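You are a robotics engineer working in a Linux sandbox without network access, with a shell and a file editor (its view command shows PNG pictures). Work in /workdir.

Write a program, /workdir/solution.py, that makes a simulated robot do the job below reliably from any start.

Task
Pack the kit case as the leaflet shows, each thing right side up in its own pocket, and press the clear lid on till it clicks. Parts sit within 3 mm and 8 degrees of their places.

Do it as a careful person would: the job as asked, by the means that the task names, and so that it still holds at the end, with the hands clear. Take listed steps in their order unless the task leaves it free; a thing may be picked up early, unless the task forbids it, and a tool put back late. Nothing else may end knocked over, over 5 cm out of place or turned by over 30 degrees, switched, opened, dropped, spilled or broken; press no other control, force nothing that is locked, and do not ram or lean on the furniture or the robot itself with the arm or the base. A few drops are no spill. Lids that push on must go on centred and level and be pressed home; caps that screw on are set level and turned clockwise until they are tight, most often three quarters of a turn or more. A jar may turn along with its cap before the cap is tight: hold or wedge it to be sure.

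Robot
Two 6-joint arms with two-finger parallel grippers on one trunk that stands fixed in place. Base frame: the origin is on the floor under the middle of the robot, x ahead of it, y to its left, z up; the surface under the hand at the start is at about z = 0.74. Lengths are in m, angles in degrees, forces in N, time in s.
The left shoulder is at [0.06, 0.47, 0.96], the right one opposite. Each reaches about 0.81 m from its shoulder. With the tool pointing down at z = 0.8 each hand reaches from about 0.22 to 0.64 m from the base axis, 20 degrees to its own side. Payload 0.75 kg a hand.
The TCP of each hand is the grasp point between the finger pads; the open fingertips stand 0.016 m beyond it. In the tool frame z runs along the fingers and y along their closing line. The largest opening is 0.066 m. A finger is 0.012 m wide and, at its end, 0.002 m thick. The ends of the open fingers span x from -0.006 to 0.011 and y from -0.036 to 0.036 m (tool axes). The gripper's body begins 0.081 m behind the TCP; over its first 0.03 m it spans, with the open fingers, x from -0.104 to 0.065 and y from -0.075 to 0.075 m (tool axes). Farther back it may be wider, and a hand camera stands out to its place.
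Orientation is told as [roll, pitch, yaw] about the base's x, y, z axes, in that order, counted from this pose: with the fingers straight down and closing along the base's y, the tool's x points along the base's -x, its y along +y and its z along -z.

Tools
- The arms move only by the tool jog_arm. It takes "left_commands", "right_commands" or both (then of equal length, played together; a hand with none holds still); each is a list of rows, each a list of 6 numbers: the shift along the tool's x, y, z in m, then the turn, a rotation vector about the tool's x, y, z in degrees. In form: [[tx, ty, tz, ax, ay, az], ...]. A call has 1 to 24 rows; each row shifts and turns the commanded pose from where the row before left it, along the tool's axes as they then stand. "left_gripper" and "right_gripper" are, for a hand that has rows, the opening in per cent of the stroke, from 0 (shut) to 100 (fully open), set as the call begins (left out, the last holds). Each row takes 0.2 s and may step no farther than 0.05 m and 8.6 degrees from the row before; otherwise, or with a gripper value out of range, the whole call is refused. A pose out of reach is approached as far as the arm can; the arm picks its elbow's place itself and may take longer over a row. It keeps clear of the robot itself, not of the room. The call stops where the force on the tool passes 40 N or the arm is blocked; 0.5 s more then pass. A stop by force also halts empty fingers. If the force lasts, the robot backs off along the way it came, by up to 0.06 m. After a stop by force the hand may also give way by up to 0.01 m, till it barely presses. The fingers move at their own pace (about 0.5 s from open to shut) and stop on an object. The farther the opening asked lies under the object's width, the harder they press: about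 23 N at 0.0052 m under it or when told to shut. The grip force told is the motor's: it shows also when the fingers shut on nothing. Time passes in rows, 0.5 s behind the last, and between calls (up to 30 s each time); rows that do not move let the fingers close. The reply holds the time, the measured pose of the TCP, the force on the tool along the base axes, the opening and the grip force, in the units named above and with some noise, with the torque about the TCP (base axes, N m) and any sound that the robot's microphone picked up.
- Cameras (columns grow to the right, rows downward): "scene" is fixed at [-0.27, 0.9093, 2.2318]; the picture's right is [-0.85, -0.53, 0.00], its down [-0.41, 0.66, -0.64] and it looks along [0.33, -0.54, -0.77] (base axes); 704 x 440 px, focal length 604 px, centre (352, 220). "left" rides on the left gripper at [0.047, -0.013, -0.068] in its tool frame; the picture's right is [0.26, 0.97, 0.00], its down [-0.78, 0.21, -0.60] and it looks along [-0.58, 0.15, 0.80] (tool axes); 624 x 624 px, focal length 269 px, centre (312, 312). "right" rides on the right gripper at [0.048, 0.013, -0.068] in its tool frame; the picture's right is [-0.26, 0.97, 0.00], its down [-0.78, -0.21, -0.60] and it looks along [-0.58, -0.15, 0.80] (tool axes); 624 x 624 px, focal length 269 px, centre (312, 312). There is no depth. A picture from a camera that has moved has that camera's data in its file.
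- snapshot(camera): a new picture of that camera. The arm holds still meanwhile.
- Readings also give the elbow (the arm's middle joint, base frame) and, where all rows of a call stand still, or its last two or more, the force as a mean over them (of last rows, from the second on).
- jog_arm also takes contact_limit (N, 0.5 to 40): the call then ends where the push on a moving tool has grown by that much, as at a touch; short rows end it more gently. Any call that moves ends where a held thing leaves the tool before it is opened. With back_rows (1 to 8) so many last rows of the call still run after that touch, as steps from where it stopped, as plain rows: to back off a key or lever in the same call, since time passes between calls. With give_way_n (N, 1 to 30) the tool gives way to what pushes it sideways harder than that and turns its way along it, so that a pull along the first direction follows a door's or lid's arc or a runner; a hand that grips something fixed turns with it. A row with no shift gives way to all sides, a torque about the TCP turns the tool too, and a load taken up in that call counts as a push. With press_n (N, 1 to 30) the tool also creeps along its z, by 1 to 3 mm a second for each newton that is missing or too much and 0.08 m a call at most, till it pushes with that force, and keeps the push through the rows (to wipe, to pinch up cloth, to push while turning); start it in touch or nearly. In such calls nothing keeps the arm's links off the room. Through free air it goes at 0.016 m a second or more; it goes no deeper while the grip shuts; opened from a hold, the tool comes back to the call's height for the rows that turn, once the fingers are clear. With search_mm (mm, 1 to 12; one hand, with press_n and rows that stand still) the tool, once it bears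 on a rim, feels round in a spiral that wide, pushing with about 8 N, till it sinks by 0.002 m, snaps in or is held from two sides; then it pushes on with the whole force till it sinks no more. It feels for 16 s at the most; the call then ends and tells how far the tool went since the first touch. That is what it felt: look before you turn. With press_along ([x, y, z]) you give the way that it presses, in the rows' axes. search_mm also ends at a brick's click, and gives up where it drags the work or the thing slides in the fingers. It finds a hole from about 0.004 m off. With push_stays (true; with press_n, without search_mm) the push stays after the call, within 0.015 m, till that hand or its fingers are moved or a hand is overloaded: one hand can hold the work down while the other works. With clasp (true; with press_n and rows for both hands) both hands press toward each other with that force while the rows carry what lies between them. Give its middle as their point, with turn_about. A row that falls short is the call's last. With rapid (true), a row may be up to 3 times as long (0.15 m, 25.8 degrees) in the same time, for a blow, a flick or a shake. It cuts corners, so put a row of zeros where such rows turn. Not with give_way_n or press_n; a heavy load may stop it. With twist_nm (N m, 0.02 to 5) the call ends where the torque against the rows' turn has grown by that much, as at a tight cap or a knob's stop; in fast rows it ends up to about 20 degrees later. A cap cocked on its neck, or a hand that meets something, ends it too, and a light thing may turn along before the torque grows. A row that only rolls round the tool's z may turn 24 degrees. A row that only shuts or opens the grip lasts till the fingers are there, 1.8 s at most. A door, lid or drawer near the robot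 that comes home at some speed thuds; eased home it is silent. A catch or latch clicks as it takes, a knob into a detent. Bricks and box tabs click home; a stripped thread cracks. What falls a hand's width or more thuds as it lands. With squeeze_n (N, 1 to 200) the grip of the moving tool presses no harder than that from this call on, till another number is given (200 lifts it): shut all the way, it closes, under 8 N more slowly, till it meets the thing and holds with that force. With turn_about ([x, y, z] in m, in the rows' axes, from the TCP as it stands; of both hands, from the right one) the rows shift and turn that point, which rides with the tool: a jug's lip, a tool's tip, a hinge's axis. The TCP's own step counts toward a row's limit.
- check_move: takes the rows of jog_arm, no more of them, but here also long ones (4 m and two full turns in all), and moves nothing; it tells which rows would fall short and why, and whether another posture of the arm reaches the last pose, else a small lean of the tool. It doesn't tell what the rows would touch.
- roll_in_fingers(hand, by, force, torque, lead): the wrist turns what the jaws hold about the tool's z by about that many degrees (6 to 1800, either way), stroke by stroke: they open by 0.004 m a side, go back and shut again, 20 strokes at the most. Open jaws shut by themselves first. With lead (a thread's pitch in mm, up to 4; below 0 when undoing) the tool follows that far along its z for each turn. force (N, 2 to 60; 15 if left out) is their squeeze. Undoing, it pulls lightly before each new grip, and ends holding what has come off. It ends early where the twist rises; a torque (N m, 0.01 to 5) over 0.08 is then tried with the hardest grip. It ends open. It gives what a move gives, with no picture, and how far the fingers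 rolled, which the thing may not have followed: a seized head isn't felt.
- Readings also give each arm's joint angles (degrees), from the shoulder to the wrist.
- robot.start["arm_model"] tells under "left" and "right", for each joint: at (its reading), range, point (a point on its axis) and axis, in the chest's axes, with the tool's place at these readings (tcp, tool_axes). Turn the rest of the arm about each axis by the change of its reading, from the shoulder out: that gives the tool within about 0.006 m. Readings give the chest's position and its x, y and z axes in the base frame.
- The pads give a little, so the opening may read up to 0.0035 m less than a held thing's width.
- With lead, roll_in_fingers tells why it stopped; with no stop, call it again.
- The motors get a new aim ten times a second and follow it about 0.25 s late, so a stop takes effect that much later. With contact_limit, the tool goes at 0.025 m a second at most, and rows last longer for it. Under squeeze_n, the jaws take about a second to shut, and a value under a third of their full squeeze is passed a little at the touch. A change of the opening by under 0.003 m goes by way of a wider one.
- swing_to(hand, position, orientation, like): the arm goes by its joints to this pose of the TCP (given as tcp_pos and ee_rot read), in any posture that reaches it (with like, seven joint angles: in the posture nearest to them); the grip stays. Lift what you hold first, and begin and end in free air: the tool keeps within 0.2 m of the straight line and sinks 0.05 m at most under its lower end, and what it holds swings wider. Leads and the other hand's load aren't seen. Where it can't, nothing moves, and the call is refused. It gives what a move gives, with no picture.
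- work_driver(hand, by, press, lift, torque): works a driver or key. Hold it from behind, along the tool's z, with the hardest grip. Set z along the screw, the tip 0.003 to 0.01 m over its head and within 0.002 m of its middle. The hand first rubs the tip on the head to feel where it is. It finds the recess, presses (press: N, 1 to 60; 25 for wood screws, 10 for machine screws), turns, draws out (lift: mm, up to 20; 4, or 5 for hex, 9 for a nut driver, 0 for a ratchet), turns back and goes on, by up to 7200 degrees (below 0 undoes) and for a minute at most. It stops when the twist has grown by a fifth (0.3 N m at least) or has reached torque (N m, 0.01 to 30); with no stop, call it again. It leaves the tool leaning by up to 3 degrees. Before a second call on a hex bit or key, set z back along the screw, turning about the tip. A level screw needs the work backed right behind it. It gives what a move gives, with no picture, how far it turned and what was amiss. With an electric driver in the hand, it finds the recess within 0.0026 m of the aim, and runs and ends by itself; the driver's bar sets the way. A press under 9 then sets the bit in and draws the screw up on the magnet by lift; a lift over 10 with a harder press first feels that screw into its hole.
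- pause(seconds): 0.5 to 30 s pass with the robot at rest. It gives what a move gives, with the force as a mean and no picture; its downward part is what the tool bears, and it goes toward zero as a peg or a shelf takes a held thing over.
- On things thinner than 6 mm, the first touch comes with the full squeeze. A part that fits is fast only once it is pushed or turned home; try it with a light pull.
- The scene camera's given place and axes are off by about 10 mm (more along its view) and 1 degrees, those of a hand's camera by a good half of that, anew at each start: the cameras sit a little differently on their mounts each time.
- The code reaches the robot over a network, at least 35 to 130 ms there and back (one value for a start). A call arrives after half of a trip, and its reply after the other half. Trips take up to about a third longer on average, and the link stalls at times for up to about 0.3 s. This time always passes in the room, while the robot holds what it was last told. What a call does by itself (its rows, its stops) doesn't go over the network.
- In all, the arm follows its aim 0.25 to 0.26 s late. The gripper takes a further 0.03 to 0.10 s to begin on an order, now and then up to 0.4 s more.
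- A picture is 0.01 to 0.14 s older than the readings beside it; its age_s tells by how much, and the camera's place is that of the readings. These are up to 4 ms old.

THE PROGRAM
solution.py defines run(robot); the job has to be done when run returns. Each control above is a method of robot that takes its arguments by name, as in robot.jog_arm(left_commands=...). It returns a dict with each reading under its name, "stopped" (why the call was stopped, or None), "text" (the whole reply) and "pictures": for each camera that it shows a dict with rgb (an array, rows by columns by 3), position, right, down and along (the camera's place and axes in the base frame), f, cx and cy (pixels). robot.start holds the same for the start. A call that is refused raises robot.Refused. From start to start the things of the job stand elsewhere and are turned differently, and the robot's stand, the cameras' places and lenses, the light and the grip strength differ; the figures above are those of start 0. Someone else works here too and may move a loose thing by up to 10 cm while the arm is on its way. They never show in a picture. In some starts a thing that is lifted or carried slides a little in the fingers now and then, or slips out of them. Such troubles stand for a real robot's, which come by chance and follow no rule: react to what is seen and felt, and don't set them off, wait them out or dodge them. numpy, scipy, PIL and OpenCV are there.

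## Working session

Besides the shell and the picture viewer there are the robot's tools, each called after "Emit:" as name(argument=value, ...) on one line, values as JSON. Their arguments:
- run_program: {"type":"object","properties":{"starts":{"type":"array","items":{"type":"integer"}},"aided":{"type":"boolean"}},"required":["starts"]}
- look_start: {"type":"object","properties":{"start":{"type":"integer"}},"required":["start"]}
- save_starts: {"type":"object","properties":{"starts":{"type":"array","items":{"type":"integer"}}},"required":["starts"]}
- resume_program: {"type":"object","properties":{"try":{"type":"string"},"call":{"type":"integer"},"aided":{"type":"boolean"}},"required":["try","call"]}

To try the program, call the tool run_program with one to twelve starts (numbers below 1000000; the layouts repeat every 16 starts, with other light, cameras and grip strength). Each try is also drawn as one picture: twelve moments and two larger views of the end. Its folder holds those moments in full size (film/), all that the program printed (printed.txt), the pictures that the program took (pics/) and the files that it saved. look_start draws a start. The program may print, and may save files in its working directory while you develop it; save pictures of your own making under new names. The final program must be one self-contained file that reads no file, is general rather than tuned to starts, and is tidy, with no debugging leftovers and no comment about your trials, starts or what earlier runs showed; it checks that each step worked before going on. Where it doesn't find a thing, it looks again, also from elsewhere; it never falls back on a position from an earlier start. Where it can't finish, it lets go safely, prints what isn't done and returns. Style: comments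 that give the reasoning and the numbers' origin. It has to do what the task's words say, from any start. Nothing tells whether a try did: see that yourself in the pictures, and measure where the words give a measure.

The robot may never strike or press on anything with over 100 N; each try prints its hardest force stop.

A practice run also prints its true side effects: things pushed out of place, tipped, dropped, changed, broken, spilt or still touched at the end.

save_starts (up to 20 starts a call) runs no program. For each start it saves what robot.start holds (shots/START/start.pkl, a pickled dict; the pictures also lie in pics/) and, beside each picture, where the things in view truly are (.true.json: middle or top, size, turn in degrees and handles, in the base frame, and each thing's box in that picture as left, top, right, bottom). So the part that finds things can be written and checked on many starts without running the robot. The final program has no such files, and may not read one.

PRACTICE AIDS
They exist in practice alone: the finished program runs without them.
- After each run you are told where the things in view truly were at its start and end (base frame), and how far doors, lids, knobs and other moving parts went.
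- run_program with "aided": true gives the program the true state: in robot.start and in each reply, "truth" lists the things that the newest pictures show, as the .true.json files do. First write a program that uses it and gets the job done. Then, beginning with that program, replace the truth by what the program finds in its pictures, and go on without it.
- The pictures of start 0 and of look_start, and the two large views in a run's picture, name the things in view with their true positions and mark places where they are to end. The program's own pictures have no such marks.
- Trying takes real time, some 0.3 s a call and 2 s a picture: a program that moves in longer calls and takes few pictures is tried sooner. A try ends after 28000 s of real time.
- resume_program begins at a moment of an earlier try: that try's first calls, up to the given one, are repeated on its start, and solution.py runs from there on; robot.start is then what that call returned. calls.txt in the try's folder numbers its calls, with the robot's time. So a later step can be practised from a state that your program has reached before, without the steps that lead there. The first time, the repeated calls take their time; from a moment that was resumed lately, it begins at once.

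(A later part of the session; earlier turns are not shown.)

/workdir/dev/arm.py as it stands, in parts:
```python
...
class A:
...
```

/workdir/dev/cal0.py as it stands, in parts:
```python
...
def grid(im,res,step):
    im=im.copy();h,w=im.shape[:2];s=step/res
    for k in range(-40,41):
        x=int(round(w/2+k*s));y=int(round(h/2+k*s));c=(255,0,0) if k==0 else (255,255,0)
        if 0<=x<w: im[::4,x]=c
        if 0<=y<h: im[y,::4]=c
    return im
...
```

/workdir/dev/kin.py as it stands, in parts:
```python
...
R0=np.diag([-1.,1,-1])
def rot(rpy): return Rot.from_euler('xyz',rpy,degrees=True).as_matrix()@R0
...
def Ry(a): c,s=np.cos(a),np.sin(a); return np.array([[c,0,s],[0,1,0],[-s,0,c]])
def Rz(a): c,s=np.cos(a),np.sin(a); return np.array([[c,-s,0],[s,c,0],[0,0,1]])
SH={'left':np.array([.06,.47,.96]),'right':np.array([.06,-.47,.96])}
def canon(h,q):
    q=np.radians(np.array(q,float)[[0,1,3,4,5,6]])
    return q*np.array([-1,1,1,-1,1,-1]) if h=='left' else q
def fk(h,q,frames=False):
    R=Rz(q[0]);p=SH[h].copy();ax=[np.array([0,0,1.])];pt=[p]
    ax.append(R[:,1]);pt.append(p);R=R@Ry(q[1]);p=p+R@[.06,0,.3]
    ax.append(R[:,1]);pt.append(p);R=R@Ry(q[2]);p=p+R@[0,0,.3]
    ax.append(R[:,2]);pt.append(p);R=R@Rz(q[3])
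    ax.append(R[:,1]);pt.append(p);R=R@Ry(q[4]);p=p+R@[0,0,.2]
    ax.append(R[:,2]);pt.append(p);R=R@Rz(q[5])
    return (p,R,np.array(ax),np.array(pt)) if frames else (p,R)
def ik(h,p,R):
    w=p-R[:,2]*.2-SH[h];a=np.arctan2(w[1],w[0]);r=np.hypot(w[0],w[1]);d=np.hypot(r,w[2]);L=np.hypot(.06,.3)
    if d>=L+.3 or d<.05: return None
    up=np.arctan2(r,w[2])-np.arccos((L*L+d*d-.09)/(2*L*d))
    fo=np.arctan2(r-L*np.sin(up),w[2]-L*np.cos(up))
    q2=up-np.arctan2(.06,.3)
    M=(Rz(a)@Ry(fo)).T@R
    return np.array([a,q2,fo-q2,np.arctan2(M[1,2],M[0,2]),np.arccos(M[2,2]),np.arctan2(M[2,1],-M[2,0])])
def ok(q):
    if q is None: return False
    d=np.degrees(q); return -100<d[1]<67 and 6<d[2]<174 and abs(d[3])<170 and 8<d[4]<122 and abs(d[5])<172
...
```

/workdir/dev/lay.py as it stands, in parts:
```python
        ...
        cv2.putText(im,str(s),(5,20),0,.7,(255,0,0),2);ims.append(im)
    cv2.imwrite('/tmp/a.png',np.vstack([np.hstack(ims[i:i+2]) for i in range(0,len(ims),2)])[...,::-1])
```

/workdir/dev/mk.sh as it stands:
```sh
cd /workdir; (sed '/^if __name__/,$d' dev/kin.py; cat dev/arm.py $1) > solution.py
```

```bash
cd /workdir; for s in 0 3 7; do grep -a wall runs/008_start$s/printed.txt; done; grep -a "^{" runs/008_start0/printed.txt | cut -c1-500; cat > dev/t10.py <<'E'
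import sys;sys.path.insert(0,'dev')
from kin import *
import pickle
import matplotlib; matplotlib.use('Agg'); import matplotlib.pyplot as plt
fig,ax=plt.subplots(3,6,figsize=(18,9),dpi=75)
for s,m in zip((0,3,7),'ox+'):
    T=pickle.load(open(f'runs/008_start{s}/log.pkl','rb'))
    for i,(q0,q,u,n,q1,t,ja,F) in enumerate(T):
        for j in range(6): ax[i//45,j].plot(np.degrees(u[j]),np.degrees(q1[j]-q[j]),m,c='rgb'[n-1],ms=4)
for a in ax.flat:a.grid()
plt.tight_layout();plt.savefig('/tmp/a.png')
print([np.degrees(T[i][0]).round() for i in (0,45,90)])
E
python dev/t10.py
```

```text
start wall 1798053394.265541
wall 80.091144323349
start wall 1798053394.0887434
wall 84.06069588661194
start wall 1798053393.9185295
wall 86.48275399208069
{'stopped': None, 'text': 'every row is in reach', 'every row is in reach': '', 'truth': [{'name': 'kit case', 'centre': [0.418, -0.07, 0.751], 'size': [0.268, 0.178, 0.022], 'yaw': -90.0, 'tilt': 0, 'foot_top_z': [0.74, 0.762]}, {'name': 'red switch box', 'centre': [0.285, -0.137, 0.751], 'size': [0.072, 0.02, 0.023], 'yaw': 79.0, 'tilt': 0, 'foot_top_z': [0.74, 0.763]}, {'name': 'brown switch box', 'centre': [0.3, -0.511, 0.751], 'size': [0.072, 0.02, 0.023], 'yaw': 139.0, 'tilt': 0, 'foot_top
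{'stopped': None, 'text': 'right hand would fall short: row 1 (row 1: joint 2 at its end (1 is at the shoulder); short by 0.292 m and 0.0 degrees; no clear posture reaches the last pose from here)', 'right hand would fall short': 'row 1 (row 1: joint 2 at its end (1 is at the shoulder); short by 0.292 m and 0.0 degrees; no clear posture reaches the last pose from here)', 'truth': [{'name': 'kit case', 'centre': [0.418, -0.07, 0.751], 'size': [0.268, 0.178, 0.022], 'yaw': -90.0, 'tilt': 0, 'foot_Traceback (most recent call last):
  File "/workdir/dev/t10.py", line 4, in <module>
    import matplotlib; matplotlib.use('Agg'); import matplotlib.pyplot as plt
    ^^^^^^^^^^^^^^^^^
ModuleNotFoundError: No module named 'matplotlib'
```

View /tmp/a.png

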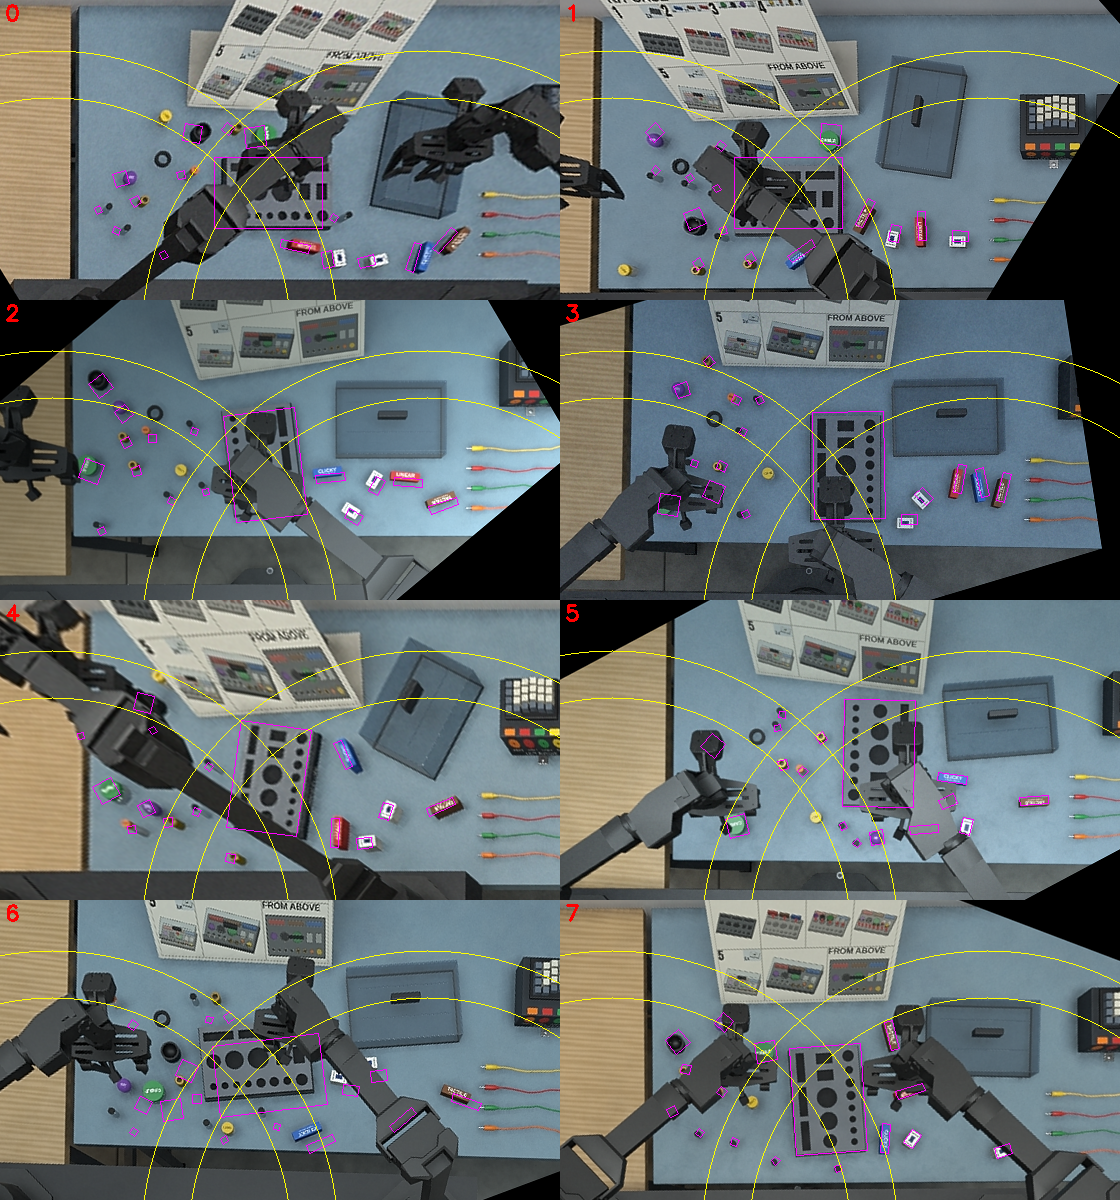

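```bash
cd /workdir; cat > dev/plot.py <<'E'
import numpy as np,cv2
def scatter(sets,w=260,h=220,title='',grid=(.5,.25)):
    im=np.full((h,w,3),255,np.uint8);A=np.vstack([np.c_[x,y] for x,y,c in sets]);lo=A.min(0);hi=A.max(0);pad=(hi-lo)*.05+1e-9;lo-=pad;hi+=pad
    f=lambda x,y:(int((x-lo[0])/(hi[0]-lo[0])*w),int(h-(y-lo[1])/(hi[1]-lo[1])*h))
    for k in range(-60,60):
        c=(0,0,0) if k==0 else (215,215,215)
        cv2.line(im,f(k*grid[0],lo[1]),f(k*grid[0],hi[1]),c);cv2.line(im,f(lo[0],k*grid[1]),f(hi[0],k*grid[1]),c)
    for x,y,c in sets:
        for a,b in zip(x,y):cv2.circle(im,f(a,b),2,c,-1)
    cv2.putText(im,title,(3,14),0,.45,(0,0,0));cv2.rectangle(im,(0,0),(w-1,h-1),(0,0,0));return im
E
cat > dev/t10.py <<'E'
import sys;sys.path.insert(0,'dev')
from kin import *
from plot import *
import pickle
T=[pickle.load(open(f'runs/008_start{s}/log.pkl','rb')) for s in (0,3,7)]
rows=[]
for k in range(3):
    r=[]
    for j in range(6):
        S=[]
        for n,c in zip((1,2,3),[(0,0,255),(0,160,0),(255,0,0)]):
            D=[t for X in T for t in X[45*k:45*k+45] if t[3]==n]
            S.append((np.degrees([t[2][j] for t in D]),np.degrees([t[4][j]-t[1][j] for t in D]),c))
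        r.append(scatter(S,w=230,title=f'J{j+1} q={np.degrees(D[0][0][j]):.0f}'))
    rows.append(np.hstack(r))
cv2.imwrite('/tmp/a.png',np.vstack(rows))
E
python dev/t10.py
```

```text
(no output)
```

View /tmp/a.png

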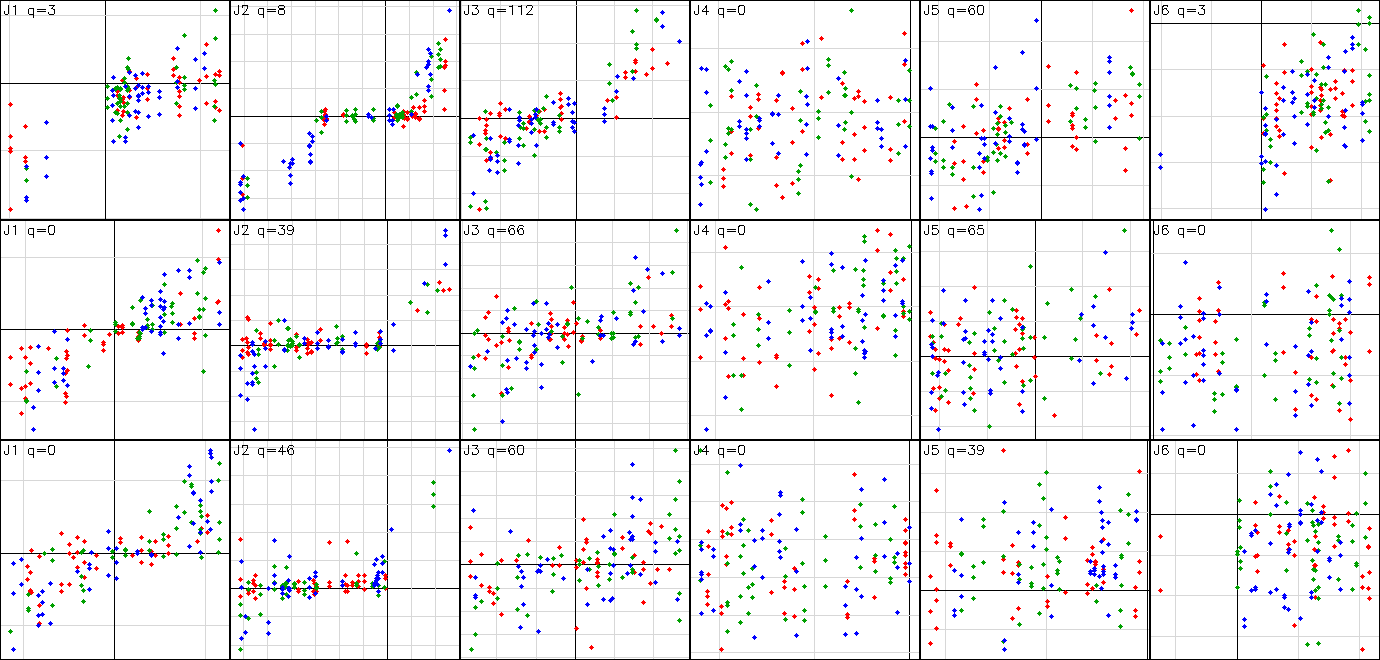

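```bash
cd /workdir; cat > dev/e5.py <<'E'
def run(robot):
    h='right';a=A(robot,h);T=[];rng=np.random.default_rng(int(robot.start['right_tcp_pos'][0]*1e4));t0=time.time()
    def qread(o): return ik(h,np.array(o[h+'_tcp_pos'])-[-.0003,-.0002,.0003],rot(o[h+'_ee_rot']))
    def send(qs):
        rows=[]
        for q in qs:
            p,R=fk(h,q);p=p+[-.0003,-.0002,.0003];rows.append(list(a.R.T@(p-a.p))+list(np.degrees(Rot.from_matrix(a.R.T@R).as_rotvec())));a.p,a.R=p,R
        a.last=robot.jog_arm(right_commands=rows);return a.last
    for p,az,t in [([.42,-.45,.9],0,0),([.62,-.47,.88],0,10),([.73,-.47,.88],0,35)]:
        R=Rz(np.radians(az))@Ry(-np.radians(t))@R0
        a.last=robot.swing_to(hand=h,position=p,orientation=[0,-t,az]);a.p,a.R=np.array(p),R;q0=ik(h,np.array(p),R)
        for i in range(60):
            q=qread(a.last)
            sg=np.where(rng.random(6)<.5+np.clip(np.degrees(q0-q)*.15,-.45,.45),1,-1)
            u=np.radians(sg*rng.random(6)*np.where(sg>0,[.6,1.4,1.4,1.1,1.1,1.1],[.6,3.2,1.4,1.1,1.1,1.1]))
            n=1+i%3
            o=send([q+u]*n+[q])
            T.append((q0,q,u,n,qread(o),o['time'],o[h+'_joint angles'],o[h+'_force'],o[h+'_elbow'],o[h+'_tcp_pos'],o[h+'_ee_rot']))
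    pickle.dump(T,open('log.pkl','wb'))
E
sh dev/mk.sh dev/e5.py
```

```text
(no output)
```

Emit:
run_program(starts=[0,3], aided=true)

```text
start 0: the program ran to its end; ended at 213 s after 183 calls; force stops 0; side effects: none; picture: runs/009_start0/film.png
truly, at the start (base frame, m): kit case middle [0.418, -0.07, 0.751], turned -90.0 degrees; red switch box middle [0.285, -0.137, 0.751], turned 79.0 degrees; brown switch box middle [0.3, -0.511, 0.751], turned 139.0 degrees; blue switch box middle [0.258, -0.433, 0.751], turned -18.0 degrees; white controller pack middle [0.253, -0.218, 0.751], turned 99.0 degrees; white controller pack middle [0.248, -0.316, 0.751], turned 14.0 degrees; purple ball middle [0.453, 0.298, 0.757], turned 108.0 degrees; black ball seat middle [0.568, 0.12, 0.751], turned -10.0 degrees; cable tin middle [0.559, -0.037, 0.752], turned 7.0 degrees; tenting leg middle [0.356, -0.234, 0.757], turned -35.0 degrees; tenting leg middle [0.264, 0.192, 0.757], turned 30.0 degrees; tenting leg middle [0.377, 0.355, 0.757], turned 27.0 degrees; tenting leg middle [0.324, 0.31, 0.757], turned -21.0 degrees; brass knob middle [0.579, 0.031, 0.751], turned 140.0 degrees; brass knob middle [0.398, 0.262, 0.751], turned -60.0 degrees; screw vial middle [0.463, 0.148, 0.76], turned 14.0 degrees
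truly, at the end (base frame, m): kit case middle [0.418, -0.07, 0.751], turned -90.0 degrees; red switch box middle [0.285, -0.137, 0.751], turned 79.0 degrees; brown switch box middle [0.3, -0.511, 0.751], turned 139.0 degrees; blue switch box middle [0.258, -0.433, 0.751], turned -18.0 degrees; white controller pack middle [0.253, -0.218, 0.751], turned 99.0 degrees; white controller pack middle [0.248, -0.316, 0.751], turned 14.0 degrees; purple ball middle [0.453, 0.298, 0.757], turned 108.0 degrees; black ball seat middle [0.568, 0.12, 0.751], turned -10.0 degrees; cable tin middle [0.559, -0.037, 0.752], turned 7.0 degrees; tenting leg middle [0.356, -0.234, 0.757], turned -35.0 degrees; tenting leg middle [0.264, 0.192, 0.757], turned 30.0 degrees; tenting leg middle [0.377, 0.355, 0.757], turned 27.0 degrees; tenting leg middle [0.324, 0.31, 0.757], turned -21.0 degrees; brass knob middle [0.579, 0.031, 0.751], turned 140.0 degrees; brass knob middle [0.398, 0.262, 0.751], turned -60.0 degrees; screw vial middle [0.463, 0.148, 0.76], turned 14.0 degrees

start 3: the program ran to its end; ended at 221 s after 183 calls; force stops 0; side effects: kc lid is still touched; picture: runs/009_start3/film.png
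truly, at the start (base frame, m): kit case middle [0.487, -0.122, 0.751], turned 1.0 degrees; red switch box middle [0.454, -0.398, 0.751], turned -10.0 degrees; brown switch box middle [0.432, -0.509, 0.751], turned -14.0 degrees; blue switch box middle [0.445, -0.455, 0.751], turned 11.0 degrees; white controller pack middle [0.41, -0.309, 0.751], turned -45.0 degrees; white controller pack middle [0.353, -0.272, 0.751], turned 0.0 degrees; purple ball middle [0.676, 0.296, 0.757], turned -69.0 degrees; black ball seat middle [0.422, 0.216, 0.751], turned -112.0 degrees; cable tin middle [0.388, 0.328, 0.752], turned -99.0 degrees; tenting leg middle [0.492, 0.265, 0.757], turned 68.0 degrees; tenting leg middle [0.572, 0.143, 0.757], turned 151.0 degrees; tenting leg middle [0.651, 0.101, 0.757], turned -158.0 degrees; tenting leg middle [0.366, 0.136, 0.757], turned -156.0 degrees; brass knob middle [0.485, 0.196, 0.751], turned -115.0 degrees; brass knob middle [0.747, 0.228, 0.751], turned 42.0 degrees; screw vial middle [0.651, 0.16, 0.76], turned 62.0 degrees
truly, at the end (base frame, m): kit case middle [0.487, -0.122, 0.751], turned 1.0 degrees; red switch box middle [0.454, -0.398, 0.751], turned -10.0 degrees; brown switch box middle [0.432, -0.509, 0.751], turned -14.0 degrees; blue switch box middle [0.445, -0.455, 0.751], turned 11.0 degrees; white controller pack middle [0.41, -0.309, 0.751], turned -45.0 degrees; white controller pack middle [0.353, -0.272, 0.751], turned 0.0 degrees; purple ball middle [0.676, 0.296, 0.757], turned -69.0 degrees; black ball seat middle [0.422, 0.216, 0.751], turned -112.0 degrees; cable tin middle [0.388, 0.328, 0.752], turned -99.0 degrees; tenting leg middle [0.492, 0.265, 0.757], turned 68.0 degrees; tenting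 leg middle [0.572, 0.143, 0.757], turned 151.0 degrees; tenting leg middle [0.651, 0.101, 0.757], turned -158.0 degrees; tenting leg middle [0.366, 0.136, 0.757], turned -156.0 degrees; brass knob middle [0.485, 0.196, 0.751], turned -115.0 degrees; brass knob middle [0.747, 0.228, 0.751], turned 42.0 degrees; screw vial middle [0.651, 0.16, 0.76], turned 62.0 degrees
```

```bash
cd /workdir; ls runs; D=$(ls runs | tail -1 | cut -c1-3); sed -i "s/runs\/008/runs\/$D/;s/(0,3,7)/(0,3)/;s/45\*k:45\*k+45/60*k:60*k+60/" dev/t10.py; python dev/t10.py
```

```text
002_start0
003_start0
004_start0
005_start0
006_start0
008_start0
008_start3
008_start7
009_start0
009_start3
```

View /tmp/a.png

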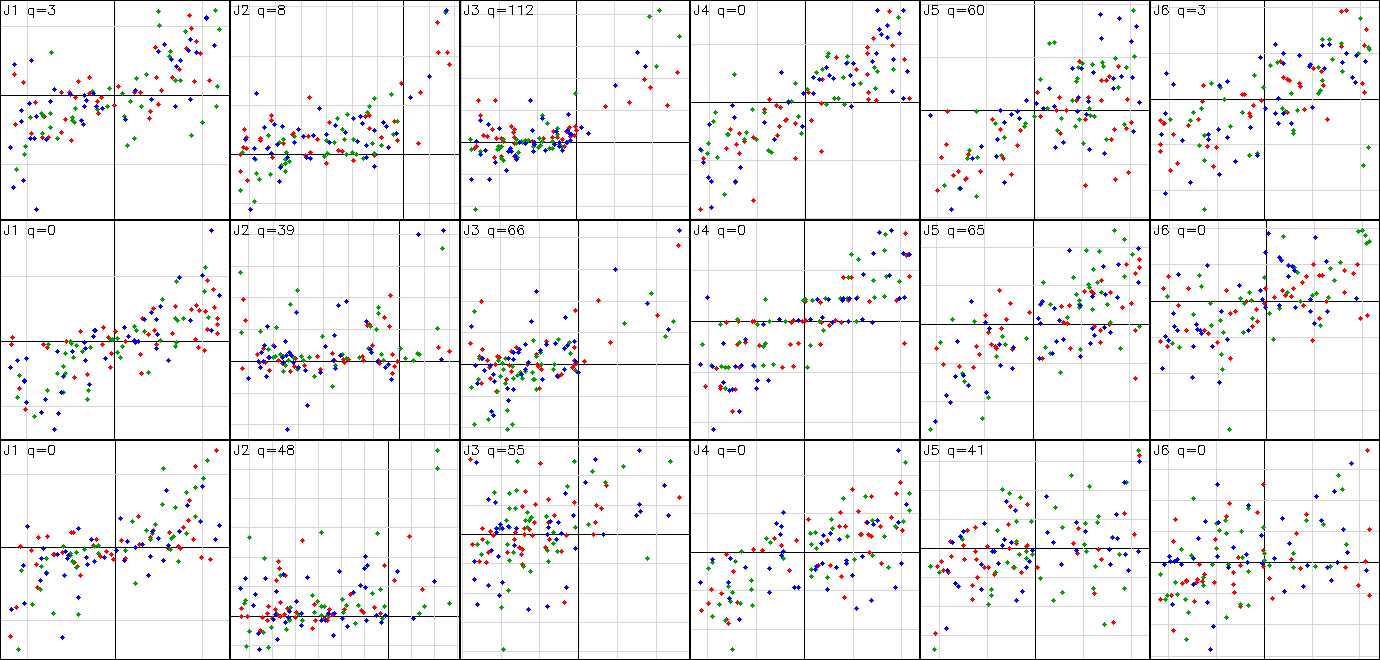

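```bash
cd /workdir; cat > dev/e6.py <<'E'
def run(robot):
    T=[];rng=np.random.default_rng(int(robot.start['right_tcp_pos'][0]*1e4))
    robot.swing_to(hand='left',position=[.35,.5,1.02],orientation=[0,0,0])
    robot.swing_to(hand='right',position=[.35,-.5,1.02],orientation=[0,0,0])
    cur={'left':(np.array([.35,.5,1.02]),R0),'right':(np.array([.35,-.5,1.02]),R0)}
    qc={h:ik(h,*cur[h]) for h in cur}
    def send(Q):
        while len(Q['left']):
            a={}
            for h in Q:
                rows=[]
                for q in Q[h][:24]:
                    p,R=fk(h,q);p0,R_=cur[h];rows.append(list(R_.T@(p-p0))+list(np.degrees(Rot.from_matrix(R_.T@R).as_rotvec())));cur[h]=p,R;qc[h]=q
                a[h+'_commands']=rows;Q[h]=Q[h][24:]
            o=robot.jog_arm(**a)
            if 'reach' in o['text'] or o['stopped']: print(o['text'][:200])
        return o
    def line(G,step):
        n=max(2,int(np.ceil(max(np.abs(np.degrees(G[h]-qc[h])).max() for h in G)/step)))
        s=np.arange(1,n+1)/n
        q0=dict(qc);o=send({h:[qc[h]+(G[h]-qc[h])*x for x in s]+[G[h]] for h in G})
        for h in G: T.append((h,q0[h],G[h],ik(h,np.array(o[h+'_tcp_pos']),rot(o[h+'_ee_rot'])),step,o['time']))
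    for i in range(22):
        G={}
        for h in cur:
            while True:
                r=rng.uniform(.27,.7);th=rng.uniform(0,.25)*(1 if h=='left' else -1);az=th+rng.uniform(-1,1)*1.5;t=rng.uniform(-.2,.7)
                q=ik(h,SH[h]+[r*np.cos(th),r*np.sin(th),rng.uniform(-.05,0)],Rz(az)@Ry(-t)@R0)
                if ok(q) and q[2]>.6 and q[4]>.35:break
            G[h]=q
        line(G,2.5)
        for k in range(4):
            d={h:np.radians(rng.uniform(1.2,2,6)*rng.choice([-1,1],6)*[.5,1,1,1,1,1]) for h in G} if k%2==0 else {h:-d[h] for h in G}
            line({h:G[h]+d[h] for h in G},.8)
    pickle.dump(T,open('log.pkl','wb'))
E
sh dev/mk.sh dev/e6.py
```

```text
(no output)
```

Emit:
run_program(starts=[0,21], aided=true)

```text
start 0: the program ran to its end; ended at 346 s after 136 calls; force stops 0; side effects: none; picture: runs/010_start0/film.png
truly, at the start (base frame, m): kit case middle [0.418, -0.07, 0.751], turned -90.0 degrees; red switch box middle [0.285, -0.137, 0.751], turned 79.0 degrees; brown switch box middle [0.3, -0.511, 0.751], turned 139.0 degrees; blue switch box middle [0.258, -0.433, 0.751], turned -18.0 degrees; white controller pack middle [0.253, -0.218, 0.751], turned 99.0 degrees; white controller pack middle [0.248, -0.316, 0.751], turned 14.0 degrees; purple ball middle [0.453, 0.298, 0.757], turned 108.0 degrees; black ball seat middle [0.568, 0.12, 0.751], turned -10.0 degrees; cable tin middle [0.559, -0.037, 0.752], turned 7.0 degrees; tenting leg middle [0.356, -0.234, 0.757], turned -35.0 degrees; tenting leg middle [0.264, 0.192, 0.757], turned 30.0 degrees; tenting leg middle [0.377, 0.355, 0.757], turned 27.0 degrees; tenting leg middle [0.324, 0.31, 0.757], turned -21.0 degrees; brass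 knob middle [0.579, 0.031, 0.751], turned 140.0 degrees; brass knob middle [0.398, 0.262, 0.751], turned -60.0 degrees; screw vial middle [0.463, 0.148, 0.76], turned 14.0 degrees
truly, at the end (base frame, m): kit case middle [0.418, -0.07, 0.751], turned -90.0 degrees; red switch box middle [0.285, -0.137, 0.751], turned 79.0 degrees; brown switch box middle [0.3, -0.511, 0.751], turned 139.0 degrees; blue switch box middle [0.258, -0.433, 0.751], turned -18.0 degrees; white controller pack middle [0.253, -0.218, 0.751], turned 99.0 degrees; white controller pack middle [0.248, -0.316, 0.751], turned 14.0 degrees; purple ball middle [0.453, 0.298, 0.757], turned 108.0 degrees; black ball seat middle [0.568, 0.12, 0.751], turned -10.0 degrees; cable tin middle [0.559, -0.037, 0.752], turned 7.0 degrees; tenting leg middle [0.356, -0.234, 0.757], turned -35.0 degrees; tenting leg middle [0.264, 0.192, 0.757], turned 30.0 degrees; tenting leg middle [0.377, 0.355, 0.757], turned 27.0 degrees; tenting leg middle [0.324, 0.31, 0.757], turned -21.0 degrees; brass knob middle [0.579, 0.031, 0.751], turned 140.0 degrees; brass knob middle [0.398, 0.262, 0.751], turned -60.0 degrees; screw vial middle [0.463, 0.148, 0.76], turned 14.0 degrees

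start 21: the program ran to its end; ended at 361 s after 137 calls; force stops 0; side effects: none; picture: runs/010_start21/film.png
truly, at the start (base frame, m): kit case middle [0.518, -0.197, 0.751], turned 179.0 degrees; red switch box middle [0.327, -0.308, 0.751], turned -85.0 degrees; brown switch box middle [0.401, -0.584, 0.751], turned 94.0 degrees; blue switch box middle [0.456, -0.38, 0.751], turned -98.0 degrees; white controller pack middle [0.397, -0.369, 0.751], turned -157.0 degrees; white controller pack middle [0.336, -0.415, 0.751], turned -104.0 degrees; purple ball middle [0.307, -0.191, 0.757], turned 10.0 degrees; black ball seat middle [0.537, 0.218, 0.751], turned -130.0 degrees; cable tin middle [0.336, 0.157, 0.752], turned 105.0 degrees; tenting leg middle [0.614, 0.046, 0.757], turned -4.0 degrees; tenting leg middle [0.336, -0.107, 0.757], turned -64.0 degrees; tenting leg middle [0.293, -0.142, 0.757], turned 132.0 degrees; tenting leg middle [0.581, 0.057, 0.757], turned -172.0 degrees; brass knob middle [0.489, 0.043, 0.751], turned -76.0 degrees; brass knob middle [0.556, -0.052, 0.751], turned -55.0 degrees; screw vial middle [0.472, -0.006, 0.76], turned -45.0 degrees
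truly, at the end (base frame, m): kit case middle [0.518, -0.197, 0.751], turned 179.0 degrees; red switch box middle [0.327, -0.308, 0.751], turned -85.0 degrees; brown switch box middle [0.401, -0.584, 0.751], turned 94.0 degrees; blue switch box middle [0.456, -0.38, 0.751], turned -98.0 degrees; white controller pack middle [0.397, -0.369, 0.751], turned -157.0 degrees; white controller pack middle [0.336, -0.415, 0.751], turned -104.0 degrees; purple ball middle [0.307, -0.191, 0.757], turned 10.0 degrees; black ball seat middle [0.537, 0.218, 0.751], turned -130.0 degrees; cable tin middle [0.336, 0.157, 0.752], turned 105.0 degrees; tenting leg middle [0.614, 0.046, 0.757], turned -4.0 degrees; tenting leg middle [0.336, -0.107, 0.757], turned -64.0 degrees; tenting leg middle [0.293, -0.142, 0.757], turned 132.0 degrees; tenting leg middle [0.581, 0.057, 0.757], turned -172.0 degrees; brass knob middle [0.489, 0.043, 0.751], turned -76.0 degrees; brass knob middle [0.556, -0.052, 0.751], turned -55.0 degrees; screw vial middle [0.472, -0.006, 0.76], turned -45.0 degrees
```

```bash
cd /workdir; cat > dev/t11.py <<'E'
import sys;sys.path.insert(0,'dev')
from kin import *
from plot import *
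import pickle
def levers(h,q):
    p,R,ax,pt=fk(h,q,True)
    ms=[(1,(pt[1]+pt[2])/2),(2,(pt[2]+pt[3])/2),(3,pt[4]+R[:,2]*.1),(5,pt[4]+R[:,2]*.1)]
    return np.array([[ax[j]@np.cross(c-pt[j],[0,0,-1]) if k>=j else 0 for k,c in [(1,(pt[1]+pt[2])/2),(2,(pt[2]+pt[3])/2),(5,pt[4]+R[:,2]*.1)]] for j in range(6)])
rows=[]
for s in (0,21):
    T=pickle.load(open(f'runs/010_start{s}/log.pkl','rb'))
    r=[]
    for j in range(6):
        S=[]
        for h,cs in (('left',[(0,0,255),(255,0,0)]),('right',[(0,140,255),(200,160,0)])):
          for sg,c in zip((1,-1),cs):
            D=[t for t in T if t[0]==h and sg*np.degrees(t[2][j]-t[1][j])>(.9 if j==0 else 2.4)]
            g=np.array([levers(h,t[2])[j]@[.6,.6,1] for t in D]);y=np.degrees([t[2][j]-t[3][j] for t in D])
            if j in(0,5): g=np.array([np.degrees(t[2][j])/200 for t in D])
            S.append((g,y,c));k=np.polyfit(g,y,1);print(s,h,'J',j+1,sg,len(D),k.round(2),np.std(y-np.polyval(k,g)).round(2),end=' | ' if sg>0 else '\n')
        r.append(scatter(S,w=230,h=260,title=f'J{j+1}',grid=(.1,.5)))
    rows.append(np.hstack(r))
cv2.imwrite('/tmp/a.png',np.vstack(rows))
E
python dev/t11.py
```

```text
0 left J 1 1 42 [ 0.66 -0.03] 0.17 | 0 left J 1 -1 43 [ 0.46 -0.37] 0.15
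0 right J 1 1 44 [-0.9   0.27] 0.14 | 0 right J 1 -1 34 [-1.6  -0.03] 0.14
0 left J 2 1 43 [-0.98  0.27] 0.2 | 0 left J 2 -1 34 [-2.49 -1.11] 0.15
0 right J 2 1 37 [-0.27  0.21] 0.15 | 0 right J 2 -1 39 [-2.57 -0.5 ] 0.17
0 left J 3 1 39 [ 1.28 -0.32] 0.24 | 0 left J 3 -1 40 [ 3.66 -2.19] 0.3
0 right J 3 1 35 [-4.28  1.4 ] 0.25 | 0 right J 3 -1 43 [-2.25 -0.36] 0.27
0 left J 4 1 33 [-0.37  0.2 ] 0.16 | 0 left J 4 -1 41 [-1.45 -0.12] 0.17
0 right J 4 1 38 [-2.03  0.17] 0.18 | 0 right J 4 -1 37 [-1.55 -0.12] 0.18
0 left J 5 1 42 [-3.29  0.61] 0.34 | 0 left J 5 -1 37 [-5.34  0.07] 0.34
0 right J 5 1 39 [-1.61  0.45] 0.25 | 0 right J 5 -1 35 [-2.56  0.04] 0.21
0 left J 6 1 38 [-0.28 -0.09] 0.24 | 0 left J 6 -1 37 [-0.54 -0.44] 0.27
0 right J 6 1 36 [-0.35  0.38] 0.3 | 0 right J 6 -1 39 [-0.22  0.02] 0.25
21 left J 1 1 46 [-1.09  0.12] 0.12 | 21 left J 1 -1 40 [-0.72 -0.25] 0.12
21 right J 1 1 39 [0.2  0.05] 0.13 | 21 right J 1 -1 43 [-0.52 -0.27] 0.12
21 left J 2 1 38 [-0.9   0.38] 0.18 | 21 left J 2 -1 37 [-2.69 -0.57] 0.21
21 right J 2 1 35 [-0.81  0.33] 0.17 | 21 right J 2 -1 39 [-2.22 -0.96] 0.18
21 left J 3 1 38 [-1.71  0.7 ] 0.23 | 21 left J 3 -1 38 [ 2.68 -1.66] 0.3
21 right J 3 1 37 [-1.06  0.31] 0.21 | 21 right J 3 -1 43 [ 0.86 -1.14] 0.26
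21 left J 4 1 34 [-2.66  0.26] 0.14 | 21 left J 4 -1 41 [-3.92  0.02] 0.18
21 right J 4 1 42 [-2.38  0.2 ] 0.15 | 21 right J 4 -1 35 [-3.23 -0.07] 0.17
21 left J 5 1 37 [-2.11  0.28] 0.23 | 21 left J 5 -1 40 [ 0.02 -0.23] 0.19
21 right J 5 1 30 [-4.02  0.36] 0.23 | 21 right J 5 -1 42 [-2.38  0.01] 0.22
21 left J 6 1 39 [-0.15  0.03] 0.23 | 21 left J 6 -1 39 [-0.21 -0.33] 0.25
21 right J 6 1 34 [-0.06  0.26] 0.21 | 21 right J 6 -1 42 [-0.28 -0.21] 0.28
```

View /tmp/a.png

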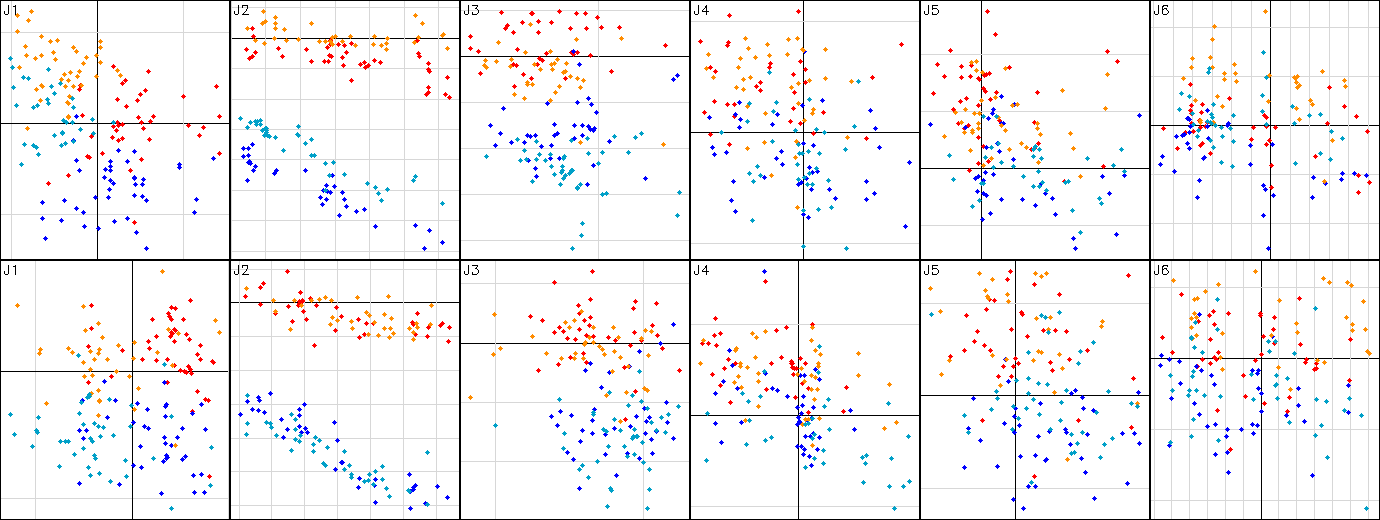

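```bash
cd /workdir; cat > dev/t12.py <<'E'
import sys;sys.path.insert(0,'dev')
from kin import *
from plot import *
import pickle
from scipy.optimize import least_squares
T=pickle.load(open('runs/009_start0/log.pkl','rb'))
print('ik vs joint angles',np.degrees([t[4]-canon('right',t[6]) for t in T]).std(0),np.degrees([t[4]-canon('right',t[6]) for t in T]).mean(0))
def levers(h,q):
    p,R,ax,pt=fk(h,q,True)
    return np.array([[ax[j]@np.cross(c-pt[j],[0,0,-1]) if k>=j else 0 for k,c in [(1,(pt[1]+pt[2])/2),(2,(pt[2]+pt[3])/2),(5,pt[4]+R[:,2]*.1)]] for j in range(6)])@[.6,.6,1]
rows=[]
for s in (0,21):
  for h in SH:
    T=[t for t in pickle.load(open(f'runs/010_start{s}/log.pkl','rb')) if t[0]==h]
    G=np.array([levers(h,t[2]) for t in T]);dq=np.degrees([t[2]-t[1] for t in T]);sg=np.sign(dq);W=np.abs(dq)>[.9,2.4,2.4,2,2,2]
    P=[fk(h,t[2]) for t in T];Q=np.array([t[3] for t in T])
    def f(x):
        E=Rot.from_rotvec(x[3:6]).as_matrix();c=np.array([.35,.5 if h=='left' else -.5,1.02])
        qc=np.array([ik(h,c+E@(p-c)+x[:3],E@R) for p,R in P])
        r=np.degrees(qc-Q)-(x[6:12]*G+sg*(x[12:18]+x[18:24]*np.abs(G)))
        return r*W
    r=least_squares(lambda x:np.r_[f(x).ravel(),x[6:]*1e-2],np.zeros(24));x=r.x;R_=f(x)
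    print(s,h,'E',(x[:3]*1e3).round(1),np.degrees(x[3:6]).round(2),'sag',x[6:12].round(1),'fr',x[12:18].round(2),'ld',x[18:].round(1),'rms',np.sqrt((R_**2).sum(0)/W.sum(0)).round(2))
    tt=np.array([t[5] for t in T]);big=np.array([t[4]>1 for t in T])
    rows.append(np.hstack([scatter([(tt[W[:,j]&m],R_[W[:,j]&m,j],c) for m,c in((big,(0,0,255)),(~big,(255,0,0)))],w=220,h=150,title=f'J{j+1}',grid=(100,.25)) for j in range(6)]))
cv2.imwrite('/tmp/a.png',np.vstack(rows))
E
python dev/t12.py
```

```text
ik vs joint angles [0.0317 0.0455 0.063  0.0472 0.0563 0.0591] [ 0.024  -0.0544  0.0498 -0.0044 -0.0478  0.0675]
0 left E [ 1.2  1.4 -2.3] [ 0.01  0.01 -0.03] sag [ 0.  -1.7 -1.2 -4.  -2.4 -0. ] fr [0.18 0.67 0.86 0.16 0.31 0.17] ld [ 0.   0.8 -1.  -0.5 -0.5  0. ] rms [0.15 0.17 0.26 0.16 0.31 0.24]
0 right E [-1.6 -0.9 -1.4] [-0.04  0.12 -0.  ] sag [-0.  -1.9 -0.6 -4.9 -1.2 -0. ] fr [0.13 0.39 0.98 0.16 0.2  0.19] ld [-0.   1.1 -1.3 -1.   1.2  0. ] rms [0.15 0.15 0.22 0.17 0.2  0.27]
21 left E [-0.1  0.4 -0. ] [-0.11 -0.02  0.  ] sag [ 0.  -2.  -0.7 -3.6 -1.3  0. ] fr [0.17 0.48 1.15 0.13 0.28 0.18] ld [-0.   0.9 -2.1 -0.9 -2.1  0. ] rms [0.12 0.19 0.27 0.16 0.21 0.23]
21 right E [-0.1  0.3 -1.4] [-0.05  0.05  0.16] sag [-0.  -1.9 -0.7 -3.7 -4.1 -0. ] fr [0.15 0.67 0.67 0.1  0.21 0.24] ld [-0.   0.7 -0.9  1.9 -2.6  0. ] rms [0.13 0.18 0.24 0.16 0.22 0.25]
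```

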